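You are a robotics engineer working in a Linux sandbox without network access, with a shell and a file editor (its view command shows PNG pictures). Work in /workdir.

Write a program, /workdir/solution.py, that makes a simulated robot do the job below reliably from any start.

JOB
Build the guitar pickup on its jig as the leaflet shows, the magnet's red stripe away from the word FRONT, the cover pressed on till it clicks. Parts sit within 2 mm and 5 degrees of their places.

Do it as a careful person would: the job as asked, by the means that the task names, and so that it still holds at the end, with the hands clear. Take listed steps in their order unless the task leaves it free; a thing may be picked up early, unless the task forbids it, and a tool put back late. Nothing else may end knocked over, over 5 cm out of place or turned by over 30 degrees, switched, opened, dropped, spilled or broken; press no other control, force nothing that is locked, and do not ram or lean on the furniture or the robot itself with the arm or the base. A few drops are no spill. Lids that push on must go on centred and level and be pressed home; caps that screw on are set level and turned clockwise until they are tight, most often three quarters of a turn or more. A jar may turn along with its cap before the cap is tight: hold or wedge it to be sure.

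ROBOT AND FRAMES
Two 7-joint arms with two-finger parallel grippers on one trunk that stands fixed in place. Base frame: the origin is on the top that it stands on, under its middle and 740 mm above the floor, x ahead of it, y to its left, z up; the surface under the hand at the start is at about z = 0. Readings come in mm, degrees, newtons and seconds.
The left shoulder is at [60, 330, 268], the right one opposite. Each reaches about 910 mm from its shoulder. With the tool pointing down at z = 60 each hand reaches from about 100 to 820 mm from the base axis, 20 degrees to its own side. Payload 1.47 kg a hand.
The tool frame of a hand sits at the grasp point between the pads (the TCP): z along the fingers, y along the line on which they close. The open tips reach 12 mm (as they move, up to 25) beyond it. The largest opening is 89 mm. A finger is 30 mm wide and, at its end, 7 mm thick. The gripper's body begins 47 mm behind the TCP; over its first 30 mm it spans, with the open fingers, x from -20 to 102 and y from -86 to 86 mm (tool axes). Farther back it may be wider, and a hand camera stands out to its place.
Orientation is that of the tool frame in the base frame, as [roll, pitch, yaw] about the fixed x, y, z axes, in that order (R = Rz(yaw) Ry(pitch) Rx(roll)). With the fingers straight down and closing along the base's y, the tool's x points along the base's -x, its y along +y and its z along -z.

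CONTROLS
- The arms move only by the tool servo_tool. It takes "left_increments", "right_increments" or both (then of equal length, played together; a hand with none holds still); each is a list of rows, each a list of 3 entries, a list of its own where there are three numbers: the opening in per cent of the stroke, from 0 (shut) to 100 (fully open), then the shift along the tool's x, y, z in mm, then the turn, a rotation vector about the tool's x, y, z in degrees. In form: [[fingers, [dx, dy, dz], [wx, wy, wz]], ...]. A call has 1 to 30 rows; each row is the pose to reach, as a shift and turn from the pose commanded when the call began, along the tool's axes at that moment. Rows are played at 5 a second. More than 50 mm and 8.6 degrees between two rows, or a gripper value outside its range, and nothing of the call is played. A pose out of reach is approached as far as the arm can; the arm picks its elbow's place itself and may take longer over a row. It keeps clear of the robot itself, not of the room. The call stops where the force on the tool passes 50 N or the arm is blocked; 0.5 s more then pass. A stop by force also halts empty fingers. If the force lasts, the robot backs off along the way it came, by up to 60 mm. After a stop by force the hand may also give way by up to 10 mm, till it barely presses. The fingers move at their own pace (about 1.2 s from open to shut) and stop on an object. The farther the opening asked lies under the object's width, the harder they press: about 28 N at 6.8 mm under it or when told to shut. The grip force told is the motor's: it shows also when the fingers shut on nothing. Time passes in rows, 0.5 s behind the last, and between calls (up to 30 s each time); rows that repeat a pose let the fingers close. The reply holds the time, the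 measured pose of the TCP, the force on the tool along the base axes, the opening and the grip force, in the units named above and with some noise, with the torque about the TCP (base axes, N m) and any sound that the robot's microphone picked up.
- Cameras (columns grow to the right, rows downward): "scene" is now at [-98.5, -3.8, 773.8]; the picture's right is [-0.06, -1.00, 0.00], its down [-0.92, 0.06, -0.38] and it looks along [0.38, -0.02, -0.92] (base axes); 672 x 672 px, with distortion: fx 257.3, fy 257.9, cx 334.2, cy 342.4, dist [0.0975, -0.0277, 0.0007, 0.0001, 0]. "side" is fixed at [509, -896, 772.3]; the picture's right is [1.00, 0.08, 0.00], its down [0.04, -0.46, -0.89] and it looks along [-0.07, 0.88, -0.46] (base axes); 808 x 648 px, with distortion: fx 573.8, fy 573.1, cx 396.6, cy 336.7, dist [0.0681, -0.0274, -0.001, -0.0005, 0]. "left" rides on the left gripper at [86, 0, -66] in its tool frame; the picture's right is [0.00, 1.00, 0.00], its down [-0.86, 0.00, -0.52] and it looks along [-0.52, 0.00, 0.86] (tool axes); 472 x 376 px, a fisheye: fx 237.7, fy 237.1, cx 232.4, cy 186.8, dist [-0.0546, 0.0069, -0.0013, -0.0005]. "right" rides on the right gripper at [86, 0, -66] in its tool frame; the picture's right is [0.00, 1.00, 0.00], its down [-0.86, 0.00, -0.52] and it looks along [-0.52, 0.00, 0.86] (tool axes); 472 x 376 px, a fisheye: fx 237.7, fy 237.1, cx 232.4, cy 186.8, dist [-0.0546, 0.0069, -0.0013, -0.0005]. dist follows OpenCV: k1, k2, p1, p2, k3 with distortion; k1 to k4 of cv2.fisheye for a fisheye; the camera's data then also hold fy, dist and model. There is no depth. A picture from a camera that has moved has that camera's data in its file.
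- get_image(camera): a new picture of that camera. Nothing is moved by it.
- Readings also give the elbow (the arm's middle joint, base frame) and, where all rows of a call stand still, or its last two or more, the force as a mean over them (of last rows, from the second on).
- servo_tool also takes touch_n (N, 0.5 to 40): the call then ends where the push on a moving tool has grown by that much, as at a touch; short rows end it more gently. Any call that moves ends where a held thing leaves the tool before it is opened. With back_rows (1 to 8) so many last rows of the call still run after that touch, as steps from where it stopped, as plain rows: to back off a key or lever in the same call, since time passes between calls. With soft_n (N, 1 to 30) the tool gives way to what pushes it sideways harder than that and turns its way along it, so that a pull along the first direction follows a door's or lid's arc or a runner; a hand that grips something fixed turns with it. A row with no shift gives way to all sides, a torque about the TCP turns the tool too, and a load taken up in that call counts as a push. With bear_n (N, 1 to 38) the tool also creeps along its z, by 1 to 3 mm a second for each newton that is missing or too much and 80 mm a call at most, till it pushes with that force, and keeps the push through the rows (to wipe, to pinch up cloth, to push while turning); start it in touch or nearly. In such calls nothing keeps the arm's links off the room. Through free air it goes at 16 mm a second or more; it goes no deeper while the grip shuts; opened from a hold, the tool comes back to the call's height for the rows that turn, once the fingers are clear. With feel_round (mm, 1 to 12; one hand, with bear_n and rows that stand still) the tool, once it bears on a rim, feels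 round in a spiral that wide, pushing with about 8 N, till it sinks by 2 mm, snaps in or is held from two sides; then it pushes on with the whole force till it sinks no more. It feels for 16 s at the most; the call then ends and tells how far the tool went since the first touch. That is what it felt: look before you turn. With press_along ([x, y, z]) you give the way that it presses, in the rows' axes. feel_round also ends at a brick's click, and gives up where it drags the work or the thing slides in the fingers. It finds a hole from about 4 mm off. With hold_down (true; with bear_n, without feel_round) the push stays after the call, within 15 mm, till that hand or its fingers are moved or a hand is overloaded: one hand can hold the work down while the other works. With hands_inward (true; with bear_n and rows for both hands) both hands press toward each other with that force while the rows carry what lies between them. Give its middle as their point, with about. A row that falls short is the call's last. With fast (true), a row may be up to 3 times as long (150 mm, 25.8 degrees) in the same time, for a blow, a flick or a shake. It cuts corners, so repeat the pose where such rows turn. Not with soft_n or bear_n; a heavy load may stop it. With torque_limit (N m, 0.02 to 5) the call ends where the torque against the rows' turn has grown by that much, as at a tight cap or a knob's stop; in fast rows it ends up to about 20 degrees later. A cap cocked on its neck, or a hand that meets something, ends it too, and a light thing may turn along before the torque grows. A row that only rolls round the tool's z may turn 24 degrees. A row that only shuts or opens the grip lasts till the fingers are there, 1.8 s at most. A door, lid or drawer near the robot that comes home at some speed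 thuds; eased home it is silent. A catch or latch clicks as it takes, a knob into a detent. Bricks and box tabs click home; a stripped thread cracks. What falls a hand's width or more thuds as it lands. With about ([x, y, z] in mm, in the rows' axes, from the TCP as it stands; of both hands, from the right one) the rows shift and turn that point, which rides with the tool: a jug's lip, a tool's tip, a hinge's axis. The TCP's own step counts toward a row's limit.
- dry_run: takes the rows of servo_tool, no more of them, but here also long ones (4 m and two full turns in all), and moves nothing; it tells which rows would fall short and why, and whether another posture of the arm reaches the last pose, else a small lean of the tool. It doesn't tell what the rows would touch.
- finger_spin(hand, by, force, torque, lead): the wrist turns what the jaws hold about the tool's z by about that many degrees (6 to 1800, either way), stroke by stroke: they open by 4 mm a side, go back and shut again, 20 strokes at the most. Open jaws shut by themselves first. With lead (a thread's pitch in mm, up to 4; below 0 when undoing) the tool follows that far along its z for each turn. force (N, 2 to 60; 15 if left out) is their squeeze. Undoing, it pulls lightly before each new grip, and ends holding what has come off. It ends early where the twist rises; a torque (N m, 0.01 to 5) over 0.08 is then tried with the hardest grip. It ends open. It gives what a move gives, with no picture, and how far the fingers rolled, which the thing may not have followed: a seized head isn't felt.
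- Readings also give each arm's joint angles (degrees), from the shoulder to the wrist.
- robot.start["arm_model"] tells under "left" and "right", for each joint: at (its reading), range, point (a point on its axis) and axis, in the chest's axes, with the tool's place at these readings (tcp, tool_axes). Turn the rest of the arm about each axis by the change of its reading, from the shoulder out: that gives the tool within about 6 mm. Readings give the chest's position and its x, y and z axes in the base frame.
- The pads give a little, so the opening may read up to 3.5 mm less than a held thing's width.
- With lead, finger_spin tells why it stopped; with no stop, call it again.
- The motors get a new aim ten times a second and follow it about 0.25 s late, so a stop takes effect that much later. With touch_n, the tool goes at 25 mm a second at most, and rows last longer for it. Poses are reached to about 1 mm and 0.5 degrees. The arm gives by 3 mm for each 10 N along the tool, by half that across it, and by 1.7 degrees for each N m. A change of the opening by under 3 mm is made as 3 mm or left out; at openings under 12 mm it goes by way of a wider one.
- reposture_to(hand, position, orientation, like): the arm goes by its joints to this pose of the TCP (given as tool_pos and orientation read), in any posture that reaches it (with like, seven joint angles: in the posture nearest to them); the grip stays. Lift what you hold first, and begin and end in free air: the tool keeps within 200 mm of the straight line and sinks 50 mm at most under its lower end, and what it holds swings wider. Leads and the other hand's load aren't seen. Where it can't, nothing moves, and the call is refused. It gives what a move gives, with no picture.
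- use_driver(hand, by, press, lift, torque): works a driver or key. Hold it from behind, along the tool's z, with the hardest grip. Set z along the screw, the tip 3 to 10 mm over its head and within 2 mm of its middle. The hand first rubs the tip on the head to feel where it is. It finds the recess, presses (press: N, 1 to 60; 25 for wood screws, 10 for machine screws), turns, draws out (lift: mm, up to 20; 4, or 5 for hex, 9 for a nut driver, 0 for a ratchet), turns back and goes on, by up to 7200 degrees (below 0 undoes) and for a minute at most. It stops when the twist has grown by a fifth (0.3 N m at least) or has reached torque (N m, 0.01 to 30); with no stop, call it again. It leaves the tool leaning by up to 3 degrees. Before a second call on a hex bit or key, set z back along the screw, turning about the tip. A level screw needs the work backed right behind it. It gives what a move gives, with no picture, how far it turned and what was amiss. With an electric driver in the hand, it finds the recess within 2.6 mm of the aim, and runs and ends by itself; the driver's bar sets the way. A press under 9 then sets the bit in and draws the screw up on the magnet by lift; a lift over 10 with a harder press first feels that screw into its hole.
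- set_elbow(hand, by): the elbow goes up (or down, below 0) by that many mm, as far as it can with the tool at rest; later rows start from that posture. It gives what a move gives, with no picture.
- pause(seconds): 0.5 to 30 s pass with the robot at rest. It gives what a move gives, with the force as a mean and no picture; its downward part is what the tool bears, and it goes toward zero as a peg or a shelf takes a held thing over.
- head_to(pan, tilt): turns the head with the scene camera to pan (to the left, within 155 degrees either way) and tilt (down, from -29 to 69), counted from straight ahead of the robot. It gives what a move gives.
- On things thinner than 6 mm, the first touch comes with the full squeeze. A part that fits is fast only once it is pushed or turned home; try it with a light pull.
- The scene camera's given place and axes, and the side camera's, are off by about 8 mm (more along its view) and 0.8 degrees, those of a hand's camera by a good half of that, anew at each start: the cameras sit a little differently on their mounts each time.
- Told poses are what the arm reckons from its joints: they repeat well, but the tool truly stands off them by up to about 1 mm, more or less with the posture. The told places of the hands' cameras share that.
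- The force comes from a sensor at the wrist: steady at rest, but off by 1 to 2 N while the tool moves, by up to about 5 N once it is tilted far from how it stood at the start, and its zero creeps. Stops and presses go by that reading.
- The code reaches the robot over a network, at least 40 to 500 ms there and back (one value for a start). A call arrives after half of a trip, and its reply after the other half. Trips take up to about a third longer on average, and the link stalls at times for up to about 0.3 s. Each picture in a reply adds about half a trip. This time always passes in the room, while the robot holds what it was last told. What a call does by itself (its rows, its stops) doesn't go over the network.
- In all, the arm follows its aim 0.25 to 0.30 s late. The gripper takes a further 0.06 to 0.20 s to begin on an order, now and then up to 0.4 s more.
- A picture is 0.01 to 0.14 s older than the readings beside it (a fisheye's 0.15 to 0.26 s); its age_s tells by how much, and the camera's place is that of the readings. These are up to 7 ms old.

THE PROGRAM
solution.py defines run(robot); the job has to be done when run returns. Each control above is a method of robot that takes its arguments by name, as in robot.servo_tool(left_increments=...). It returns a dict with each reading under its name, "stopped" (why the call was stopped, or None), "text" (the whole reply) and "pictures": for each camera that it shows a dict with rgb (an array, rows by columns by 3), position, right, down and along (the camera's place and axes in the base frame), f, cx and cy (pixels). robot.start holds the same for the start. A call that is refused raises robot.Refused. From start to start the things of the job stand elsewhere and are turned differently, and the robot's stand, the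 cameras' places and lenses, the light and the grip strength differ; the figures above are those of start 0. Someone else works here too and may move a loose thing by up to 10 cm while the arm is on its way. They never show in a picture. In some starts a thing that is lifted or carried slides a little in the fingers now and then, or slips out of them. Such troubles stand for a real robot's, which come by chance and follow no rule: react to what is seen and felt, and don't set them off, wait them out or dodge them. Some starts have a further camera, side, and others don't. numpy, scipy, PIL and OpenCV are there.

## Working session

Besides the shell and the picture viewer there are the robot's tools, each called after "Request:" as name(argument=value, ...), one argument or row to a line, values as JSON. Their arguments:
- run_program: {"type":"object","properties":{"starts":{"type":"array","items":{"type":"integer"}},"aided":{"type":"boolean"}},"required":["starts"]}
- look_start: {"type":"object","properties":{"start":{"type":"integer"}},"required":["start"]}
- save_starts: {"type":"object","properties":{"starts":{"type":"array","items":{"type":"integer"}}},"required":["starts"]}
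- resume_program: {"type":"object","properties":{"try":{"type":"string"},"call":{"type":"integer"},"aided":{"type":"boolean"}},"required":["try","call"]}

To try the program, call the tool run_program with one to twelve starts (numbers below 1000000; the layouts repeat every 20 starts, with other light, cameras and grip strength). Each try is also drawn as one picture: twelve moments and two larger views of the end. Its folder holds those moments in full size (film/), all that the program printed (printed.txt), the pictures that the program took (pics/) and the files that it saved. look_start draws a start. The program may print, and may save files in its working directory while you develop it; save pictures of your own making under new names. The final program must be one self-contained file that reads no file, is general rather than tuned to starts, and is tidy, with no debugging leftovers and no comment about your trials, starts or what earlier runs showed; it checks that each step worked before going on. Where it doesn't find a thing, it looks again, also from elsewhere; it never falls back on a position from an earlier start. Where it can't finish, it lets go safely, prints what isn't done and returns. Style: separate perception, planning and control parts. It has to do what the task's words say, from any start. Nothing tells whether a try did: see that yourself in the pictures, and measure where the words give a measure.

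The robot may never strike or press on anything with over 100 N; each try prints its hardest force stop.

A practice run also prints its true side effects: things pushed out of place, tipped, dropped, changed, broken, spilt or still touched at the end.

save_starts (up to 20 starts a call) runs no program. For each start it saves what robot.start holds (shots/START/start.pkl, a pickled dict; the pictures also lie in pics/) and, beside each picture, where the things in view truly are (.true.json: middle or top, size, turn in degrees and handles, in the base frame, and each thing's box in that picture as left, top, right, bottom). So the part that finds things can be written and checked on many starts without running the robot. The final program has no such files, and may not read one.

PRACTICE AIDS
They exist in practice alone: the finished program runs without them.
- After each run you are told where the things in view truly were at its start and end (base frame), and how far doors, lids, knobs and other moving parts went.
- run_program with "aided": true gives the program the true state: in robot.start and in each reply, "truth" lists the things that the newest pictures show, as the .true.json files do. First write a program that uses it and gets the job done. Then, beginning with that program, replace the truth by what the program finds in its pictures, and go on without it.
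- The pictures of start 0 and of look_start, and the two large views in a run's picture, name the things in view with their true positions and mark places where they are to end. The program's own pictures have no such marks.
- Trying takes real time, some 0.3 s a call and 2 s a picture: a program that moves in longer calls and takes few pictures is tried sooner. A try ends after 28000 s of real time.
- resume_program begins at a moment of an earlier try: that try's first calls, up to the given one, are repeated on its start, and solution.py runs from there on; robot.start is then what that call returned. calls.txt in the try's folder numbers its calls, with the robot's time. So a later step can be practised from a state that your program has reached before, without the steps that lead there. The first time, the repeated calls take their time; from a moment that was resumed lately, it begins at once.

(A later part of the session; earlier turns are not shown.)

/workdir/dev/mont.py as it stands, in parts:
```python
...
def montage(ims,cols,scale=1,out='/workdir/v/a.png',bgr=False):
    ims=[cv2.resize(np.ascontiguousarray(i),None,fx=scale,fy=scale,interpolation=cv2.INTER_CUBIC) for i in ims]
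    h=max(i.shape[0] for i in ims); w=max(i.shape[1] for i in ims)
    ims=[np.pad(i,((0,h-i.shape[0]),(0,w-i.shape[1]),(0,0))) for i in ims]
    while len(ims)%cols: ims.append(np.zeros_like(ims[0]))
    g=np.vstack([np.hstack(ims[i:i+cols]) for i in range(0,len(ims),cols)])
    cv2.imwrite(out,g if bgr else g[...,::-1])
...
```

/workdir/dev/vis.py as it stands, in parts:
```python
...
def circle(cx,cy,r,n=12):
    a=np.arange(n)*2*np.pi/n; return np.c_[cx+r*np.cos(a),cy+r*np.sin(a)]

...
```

```bash
cd /workdir; cat runs/006_start19/printed.txt
```

```text
still [0. 0. 0.] [-0.5  0.1  0.3] [-0.1  0.1 -0.1] [53.9, 1.1, -0.1, 143.1, 0.1, 35.9, -126.2]
still [0. 0. 0.] [-0.5  0.1  0.3] [-0.1  0.1 -0.1] [53.9, 1.1, -0.1, 143.1, 0.1, 35.9, -126.2]
x+ [0.15 0.   0.  ] [-0.6  0.1  0.3] [-0.1  0.1 -0.1] [53.9, 1.1, -0.1, 143.1, 0.1, 35.9, -126.2]
x+ [0.3 0.  0. ] [-0.8  0.1  0.3] [-0.1  0.1  0. ] [53.9, 1.1, -0.1, 143.1, 0.1, 35.9, -126.2]
x+ [0.45 0.   0.  ] [0.2 0.1 0.4] [-0.1  0.1  0. ] [53.8, 1.2, -0.2, 143.0, 0.1, 35.9, -126.4]
x+ [0.6 0.  0. ] [-0.1  0.1  0.4] [-0.1  0.1  0. ] [53.8, 1.2, -0.2, 143.0, 0.1, 35.9, -126.4]
x+ [0.75 0.   0.  ] [-0.2  0.1  0.4] [-0.1  0.1  0. ] [53.8, 1.2, -0.2, 143.0, 0.1, 35.9, -126.4]
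x+ [0.9 0.  0. ] [-0.4  0.1  0.4] [-0.1  0.1  0. ] [53.8, 1.2, -0.2, 143.0, 0.1, 35.9, -126.4]
x+ [1.05 0.   0.  ] [-0.6  0.1  0.4] [-0.1  0.1  0. ] [53.8, 1.2, -0.2, 143.0, 0.1, 35.9, -126.4]
x+ [1.2 0.  0. ] [-0.7  0.1  0.4] [-0.1  0.1  0. ] [53.8, 1.2, -0.2, 143.0, 0.1, 35.9, -126.4]
x+ [1.35 0.   0.  ] [-0.8  0.1  0.4] [-0.1  0.1  0. ] [53.8, 1.2, -0.2, 143.0, 0.1, 35.9, -126.4]
x+ [1.5 0.  0. ] [-1.   0.1  0.4] [-0.1  0.1  0. ] [53.8, 1.2, -0.2, 143.0, 0.1, 35.9, -126.4]
x+ [1.65 0.   0.  ] [-1.1  0.1  0.4] [-0.1  0.1  0. ] [53.8, 1.2, -0.2, 143.0, 0.1, 35.9, -126.4]
x+ [1.8 0.  0. ] [-1.3  0.1  0.4] [-0.1  0.1  0. ] [53.8, 1.2, -0.2, 143.0, 0.1, 35.9, -126.4]
x+ [1.95 0.   0.  ] [-0.6 -0.2  0.4] [-0.1  0.1 -0.1] [53.7, 1.3, -0.2, 142.9, 0.1, 35.9, -126.5]
x+ [2.1 0.  0. ] [-0.8 -0.2  0.4] [-0.1  0.1  0. ] [53.7, 1.3, -0.2, 142.9, 0.1, 35.9, -126.5]
x- [1.95 0.   0.  ] [-0.6 -0.2  0.4] [-0.1  0.1  0. ] [53.7, 1.3, -0.2, 142.9, 0.1, 35.9, -126.5]
x- [1.8 0.  0. ] [-0.5 -0.2  0.4] [-0.1  0.1  0. ] [53.7, 1.3, -0.2, 142.9, 0.1, 35.9, -126.5]
x- [1.65 0.   0.  ] [-0.3 -0.2  0.4] [-0.1  0.1  0. ] [53.7, 1.3, -0.2, 142.9, 0.1, 35.9, -126.5]
x- [1.5 0.  0. ] [-0.2 -0.2  0.4] [-0.1  0.1  0. ] [53.7, 1.3, -0.2, 142.9, 0.1, 35.9, -126.5]
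x- [1.35 0.   0.  ] [-1.2  0.   0.3] [-0.1  0.1  0. ] [53.8, 1.2, -0.1, 143.0, 0.1, 35.9, -126.4]
x- [1.2 0.  0. ] [-0.9  0.   0.3] [-0.1  0.1  0. ] [53.8, 1.2, -0.2, 143.0, 0.1, 35.9, -126.4]
x- [1.05 0.   0.  ] [-0.7  0.   0.3] [-0.1  0.1  0. ] [53.8, 1.2, -0.2, 143.0, 0.1, 35.9, -126.4]
x- [0.9 0.  0. ] [-0.6  0.   0.3] [-0.1  0.1  0. ] [53.8, 1.2, -0.2, 143.0, 0.1, 35.9, -126.4]
x- [0.75 0.   0.  ] [-0.4  0.   0.3] [-0.1  0.1  0. ] [53.8, 1.2, -0.2, 143.0, 0.1, 35.9, -126.4]
x- [0.6 0.  0. ] [-0.3  0.   0.3] [-0.1  0.1  0. ] [53.8, 1.2, -0.2, 143.0, 0.1, 35.9, -126.4]
x- [0.45 0.   0.  ] [-0.1  0.   0.3] [-0.1  0.1  0. ] [53.8, 1.2, -0.2, 143.0, 0.1, 35.9, -126.4]
x- [0.3 0.  0. ] [0.  0.  0.3] [-0.1  0.1  0. ] [53.8, 1.2, -0.2, 143.0, 0.1, 35.9, -126.4]
x- [0.15 0.   0.  ] [0.2 0.  0.3] [-0.1  0.1  0. ] [53.8, 1.2, -0.2, 143.0, 0.1, 35.9, -126.4]
x- [0. 0. 0.] [0.3 0.  0.3] [-0.1  0.1  0. ] [53.8, 1.2, -0.2, 143.0, 0.1, 35.9, -126.4]
y+ [0.  0.2 0. ] [ 0.3 -0.2  0.3] [-0.1  0.1  0. ] [53.8, 1.2, -0.2, 143.0, 0.1, 35.9, -126.4]
y+ [0.  0.4 0. ] [ 0.3 -0.4  0.3] [-0.1  0.1  0. ] [53.8, 1.2, -0.2, 143.0, 0.1, 35.9, -126.4]
y+ [0.  0.6 0. ] [ 0.3 -0.6  0.3] [-0.1  0.1  0. ] [53.8, 1.2, -0.2, 143.0, 0.1, 35.9, -126.4]
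y+ [0.  0.8 0. ] [-0.4  0.4  0.2] [-0.1  0.1  0. ] [53.9, 1.3, 0.0, 142.9, 0.1, 35.9, -126.2]
y+ [0. 1. 0.] [-0.3  0.1  0.2] [-0.1  0.1  0. ] [53.9, 1.3, 0.0, 142.9, 0.1, 35.9, -126.2]
y+ [0.  1.2 0. ] [-0.4 -0.1  0.2] [-0.1  0.1  0. ] [53.9, 1.3, 0.0, 142.9, 0.1, 35.9, -126.2]
y+ [0.  1.4 0. ] [-0.4 -0.3  0.2] [-0.1  0.1  0. ] [53.9, 1.3, 0.0, 142.9, 0.1, 35.9, -126.2]
y+ [0.  1.6 0. ] [-0.4 -0.5  0.2] [-0.1  0.1  0. ] [53.9, 1.3, 0.0, 142.9, 0.1, 35.9, -126.2]
y- [0.  1.4 0. ] [-0.4 -0.3  0.2] [-0.1  0.1  0. ] [53.9, 1.3, 0.0, 142.9, 0.1, 35.9, -126.2]
y- [0.  1.2 0. ] [-0.4 -0.1  0.2] [-0.1  0.1  0. ] [53.9, 1.3, 0.0, 142.9, 0.1, 35.9, -126.2]
y- [0. 1. 0.] [-0.3  0.1  0.2] [-0.1  0.1  0. ] [53.9, 1.3, 0.0, 142.9, 0.1, 35.9, -126.2]
y- [0.  0.8 0. ] [-0.4  0.3  0.2] [-0.1  0.1  0. ] [53.9, 1.3, 0.0, 142.9, 0.1, 35.9, -126.2]
y- [0.  0.6 0. ] [-0.6 -0.8  0.3] [-0.1  0.1 -0.1] [53.8, 1.1, -0.1, 143.1, 0.1, 35.9, -126.2]
y- [0.  0.4 0. ] [-0.6 -0.5  0.3] [-0.1  0.1  0. ] [53.8, 1.1, -0.1, 143.1, 0.1, 35.9, -126.2]
y- [0.  0.2 0. ] [-0.6 -0.3  0.3] [-0.1  0.1  0. ] [53.8, 1.1, -0.1, 143.1, 0.1, 35.9, -126.2]
y- [0. 0. 0.] [-0.6 -0.1  0.3] [-0.1  0.1  0. ] [53.8, 1.1, -0.1, 143.1, 0.1, 35.9, -126.2]
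updown [0. 0. 0.] [-0.1 -0.4  1.1] [-0.1  0.1 -0.1] [53.6, 1.0, 0.0, 143.1, 0.1, 36.1, -126.4]
updown [0. 0. 0.] [-0.6 -0.8  0.8] [-0.1  0.1 -0.1] [53.5, 1.0, 0.2, 143.2, 0.1, 36.0, -126.3]
updown [0. 0. 0.] [-0.5 -0.5  0.8] [-0.1  0.1 -0.1] [53.3, 1.0, 0.4, 143.1, 0.1, 36.0, -126.3]
updown [0. 0. 0.] [-0.5 -0.5  0.8] [-0.1  0.1  0. ] [53.2, 1.0, 0.5, 143.1, 0.0, 36.0, -126.3]
updown [0. 0. 0.] [-0.4 -0.2  0.6] [-0.1  0.1  0. ] [53.0, 1.1, 0.7, 143.1, 0.0, 36.0, -126.3]
updown x [0.2 0.  0. ] [-0.3 -0.6  0.6] [-0.1  0.1  0. ] [52.9, 1.1, 0.8, 143.1, 0.0, 36.0, -126.3]
updown x [0.4 0.  0. ] [-0.1 -0.6  0.7] [-0.1  0.1  0. ] [52.6, 1.0, 0.9, 143.1, 0.0, 36.0, -126.4]
updown x [0.6 0.  0. ] [-0.2 -0.2  0.4] [-0.1  0.1  0. ] [52.5, 1.2, 1.1, 143.0, 0.0, 36.0, -126.4]
updown x [0.8 0.  0. ] [-0.1 -0.2  0.6] [-0.1  0.1  0. ] [52.3, 1.2, 1.3, 142.9, 0.0, 36.0, -126.4]
updown x [1. 0. 0.] [-0.4 -0.2  0.9] [-0.1  0.1  0. ] [52.2, 1.2, 1.4, 142.9, 0.0, 36.1, -126.4]
updown x [1.2 0.  0. ] [0.1 0.2 1.1] [-0.1  0.1  0. ] [52.0, 1.2, 1.5, 142.8, 0.0, 36.1, -126.4]
updown x [1.4 0.  0. ] [ 0.2 -0.   0.8] [-0.1  0.1  0. ] [51.9, 1.2, 1.7, 142.9, 0.0, 36.1, -126.4]
updown x [1.6 0.  0. ] [-0.3 -0.6  0.3] [-0.1  0.1  0. ] [51.7, 1.3, 1.8, 142.9, 0.0, 36.0, -126.4]
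updown x [1.8 0.  0. ] [-0.3 -0.5  0. ] [-0.1  0.1 -0.1] [51.6, 1.3, 2.0, 142.9, 0.0, 36.0, -126.4]
updown x [2. 0. 0.] [-0.4 -0.8  0.7] [-0.1  0.1 -0.1] [51.4, 1.2, 2.1, 142.9, 0.0, 36.1, -126.5]
down [ 2.  0. -1.] [-0.4 -0.7  1. ] [-0.1  0.1  0. ] [51.4, 1.4, 2.1, 142.9, 0.0, 35.9, -126.5]
down [ 2.  0. -2.] [-0.1 -0.3  0.7] [-0.1  0.1 -0.1] [51.4, 1.6, 2.1, 142.9, 0.0, 35.7, -126.5]
down [ 2.  0. -3.] [-0.4 -0.4  0.7] [-0.1  0.1  0. ] [51.3, 1.7, 2.1, 143.0, 0.0, 35.5, -126.5]
down [ 2.  0. -4.] [-0.1 -0.4  0.5] [-0.1  0.1  0. ] [51.3, 1.9, 2.1, 143.0, -0.1, 35.3, -126.5]
down [ 2.  0. -5.] [-0.1 -0.5  0.7] [-0.1  0.1 -0.1] [51.3, 2.0, 2.1, 143.0, -0.1, 35.1, -126.4]
down [ 2.  0. -6.] [-0.2 -0.3  0.6] [-0.1  0.1  0. ] [51.3, 2.2, 2.1, 143.1, -0.1, 34.9, -126.4]
down [ 2.  0. -7.] [-0.5 -0.6  0.3] [-0.1  0.1 -0.1] [51.3, 2.3, 2.1, 143.1, -0.1, 34.7, -126.4]
down [ 2.  0. -8.] [-0.2 -0.3  0.6] [-0.1  0.1 -0.1] [51.3, 2.5, 2.1, 143.2, -0.1, 34.5, -126.4]
down [ 2.  0. -9.] [-0.2 -0.4  0.4] [-0.1  0.1 -0.1] [51.3, 2.6, 2.1, 143.2, -0.1, 34.3, -126.4]
down [  2.   0. -10.] [-0.1 -0.6  0.4] [-0.1  0.1 -0.1] [51.3, 2.8, 2.2, 143.2, -0.1, 34.1, -126.4]
down [  2.   0. -11.] [-0.1 -0.5  0.3] [-0.1  0.1 -0.1] [51.3, 3.0, 2.2, 143.3, -0.1, 33.9, -126.4]
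down [  2.   0. -12.] [ 0.  -0.5  0.3] [-0.1  0.1 -0.1] [51.3, 3.1, 2.2, 143.3, -0.2, 33.8, -126.4]
hold [  2.   0. -12.] [ 0.  -0.5  0.4] [-0.1  0.1 -0.1] [51.3, 3.1, 2.2, 143.3, -0.2, 33.8, -126.4]
hold [  2.   0. -12.] [ 0.  -0.5  0.4] [-0.1  0.1 -0.1] [51.3, 3.1, 2.2, 143.3, -0.2, 33.8, -126.4]
hold [  2.   0. -12.] [ 0.  -0.5  0.4] [-0.1  0.1 -0.1] [51.3, 3.1, 2.2, 143.3, -0.2, 33.8, -126.4]
slow [  2.   0. -12.] [ 0.1 -0.1  0.5] [-0.1  0.1 -0.1] [51.1, 3.1, 2.3, 143.2, -0.2, 33.8, -126.4]
slow [  2.   0. -12.] [-0.1 -0.4  0.7] [-0.1  0.1 -0.1] [50.9, 3.1, 2.5, 143.3, -0.2, 33.8, -126.3]
slow [  2.   0. -12.] [-0.2 -0.3  0.8] [-0.1  0.1 -0.1] [50.8, 3.1, 2.7, 143.3, -0.2, 33.8, -126.3]
slow [  2.   0. -12.] [-0.4 -0.2  0.4] [-0.1  0.1 -0.1] [50.6, 3.1, 2.9, 143.3, -0.2, 33.8, -126.3]
slow [  2.   0. -12.] [-0.2 -0.   0.9] [-0.1  0.1 -0.1] [50.5, 3.0, 3.0, 143.2, -0.2, 33.9, -126.3]
```

```bash
cd /workdir/dev; python3 - <<'EOF'
from vis import *; from mont import montage
ims=[]
for s in (12,14,0,10):
    d=pickle.load(open(f'../shots/{s}/start.pkl','rb'))
    p=d['pictures']['side']; print(p['position'],p['along'])
    ims.append(p['rgb'])
montage(ims,2,1.15)
EOF
```

```text
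[-382.5 -404.8  865.7] [ 0.6556  0.5025 -0.5637]
[-341.9 -448.7  953.2] [ 0.6072  0.5338 -0.5885]
[ 509.  -896.   772.3] [-0.0696  0.8845 -0.4614]
[  791.1 -1362.2   597.5] [-0.1223  0.9564 -0.2654]
```

View /workdir/v/a.png

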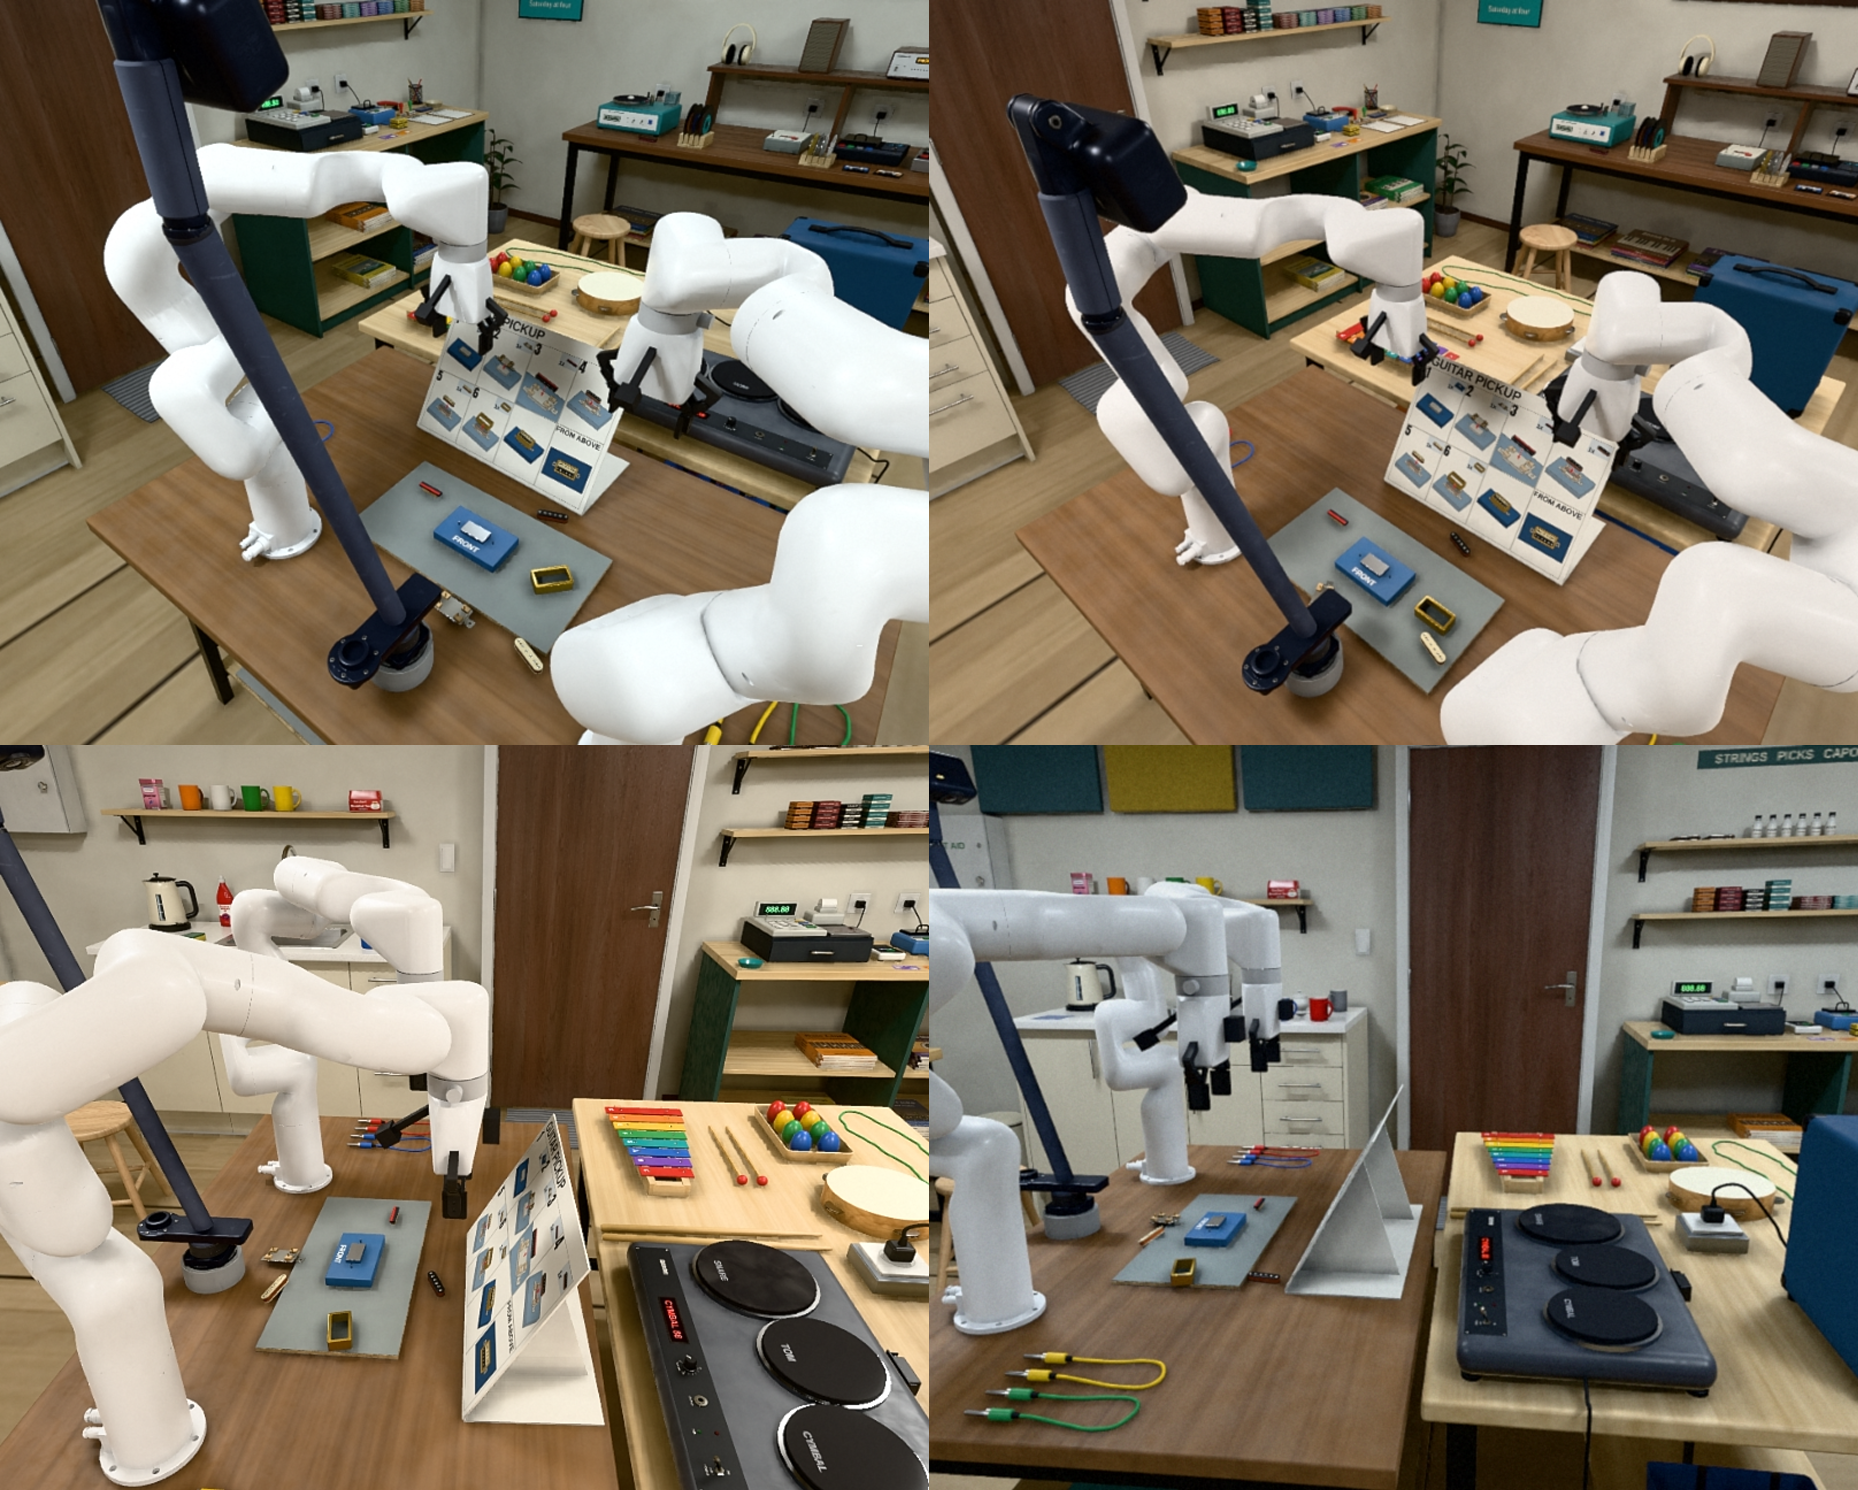

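```bash
cd /workdir/dev; cat > m4.py <<'EOF'
from vis import *; from mont import montage
def rad(p,P):
    R=np.column_stack([p['right'],p['down'],p['along']]); Q=(P-p['position'])@R
    x=Q[...,0]/Q[...,2]; y=Q[...,1]/Q[...,2]; r2=x*x+y*y; k=p['dist']; g=1+k[0]*r2+k[1]*r2*r2
    return np.stack([(x*g+2*k[2]*x*y+k[3]*(r2+2*x*x))*p['f']+p['cx'],(y*g+k[2]*(r2+2*y*y)+2*k[3]*x*y)*p['fy']+p['cy']],-1)
def plane(p,o,u,v,ur,vr,res,step=20):
    a,b=np.meshgrid(np.arange(*ur,res),np.arange(vr[1],vr[0],-res))
    uv=rad(p,np.array(o)+a[...,None]*np.array(u)+b[...,None]*np.array(v)).astype(np.float32)
    im=cv2.remap(p['rgb'],uv[...,0],uv[...,1],cv2.INTER_CUBIC)
    for x in range(-1000,1000,step):
        for y in range(-1000,1000,step):
            cv2.circle(im,(int((x-ur[0])/res),int((vr[1]-y)/res)),2,(255,0,255) if x%100 and y%100 else (0,200,0) if x and y else (255,0,0),-1)
    return im
if __name__=='__main__':
  ims=[]
  for s in range(20):
    d=pickle.load(open(f'../shots/{s}/start.pkl','rb')); print(s,d['pictures']['side']['position'])
  d=pickle.load(open(f'../shots/10/start.pkl','rb')); p=d['pictures']['side']
  ims.append(plane(p,d['right_tool_pos'],[1,0,0],[0,0,1],(-200,120),(-40,340),0.5))
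  ims.append(plane(p,[0,0,0],[1,0,0],[0,0,1],(-140,180),(-40,340),0.5))
  d=pickle.load(open(f'../shots/0/start.pkl','rb')); p=d['pictures']['side']
  ims.append(plane(p,d['right_tool_pos'],[1,0,0],[0,0,1],(-200,120),(-40,340),0.5))
  ims.append(plane(p,[0,0,0],[1,0,0],[0,0,1],(-140,180),(-40,340),0.5))
  ims.append(plane(p,[0,0,100],[1,0,0],[0,1,0],(-140,180),(-190,190),0.5))
  d=pickle.load(open(f'../shots/12/start.pkl','rb')); p=d['pictures']['scene']
  ims.append(plane(p,d['right_tool_pos'],[0,-1,0],[0,0,1],(-160,160),(-40,340),0.5))
  montage(ims,3,1)
EOF
python3 m4.py | tr '\n' ' '
```

```text
0 [ 509.  -896.   772.3] 1 [ 1486.1 -1591.9  1014.2] 2 [ 385.7 -874.7  593. ] 3 [  482.5 -1188.    786.5] 4 [ 833.4 -841.1  921.5] 5 [-496.1 -257.6  966. ] 6 [ 375.1 -789.1  816.6] 7 [-123.  -548.8  980.4] 8 [ 435.  -866.7  672.7] 9 [ 470.  -863.5  616.2] 10 [  791.1 -1362.2   597.5] 11 [-298.3 -380.5  979.1] 12 [-382.5 -404.8  865.7] 13 [-197.8 -520.4  961. ] 14 [-341.9 -448.7  953.2] 15 [  732.5 -1299.5   762.2] 16 [ 733.5 -939.2  612.3] 17 [  667.7 -1227.6   806.4] 18 [ 975.2 -824.2  871.7] 19 [-582.4 -556.  1119.5] 
```

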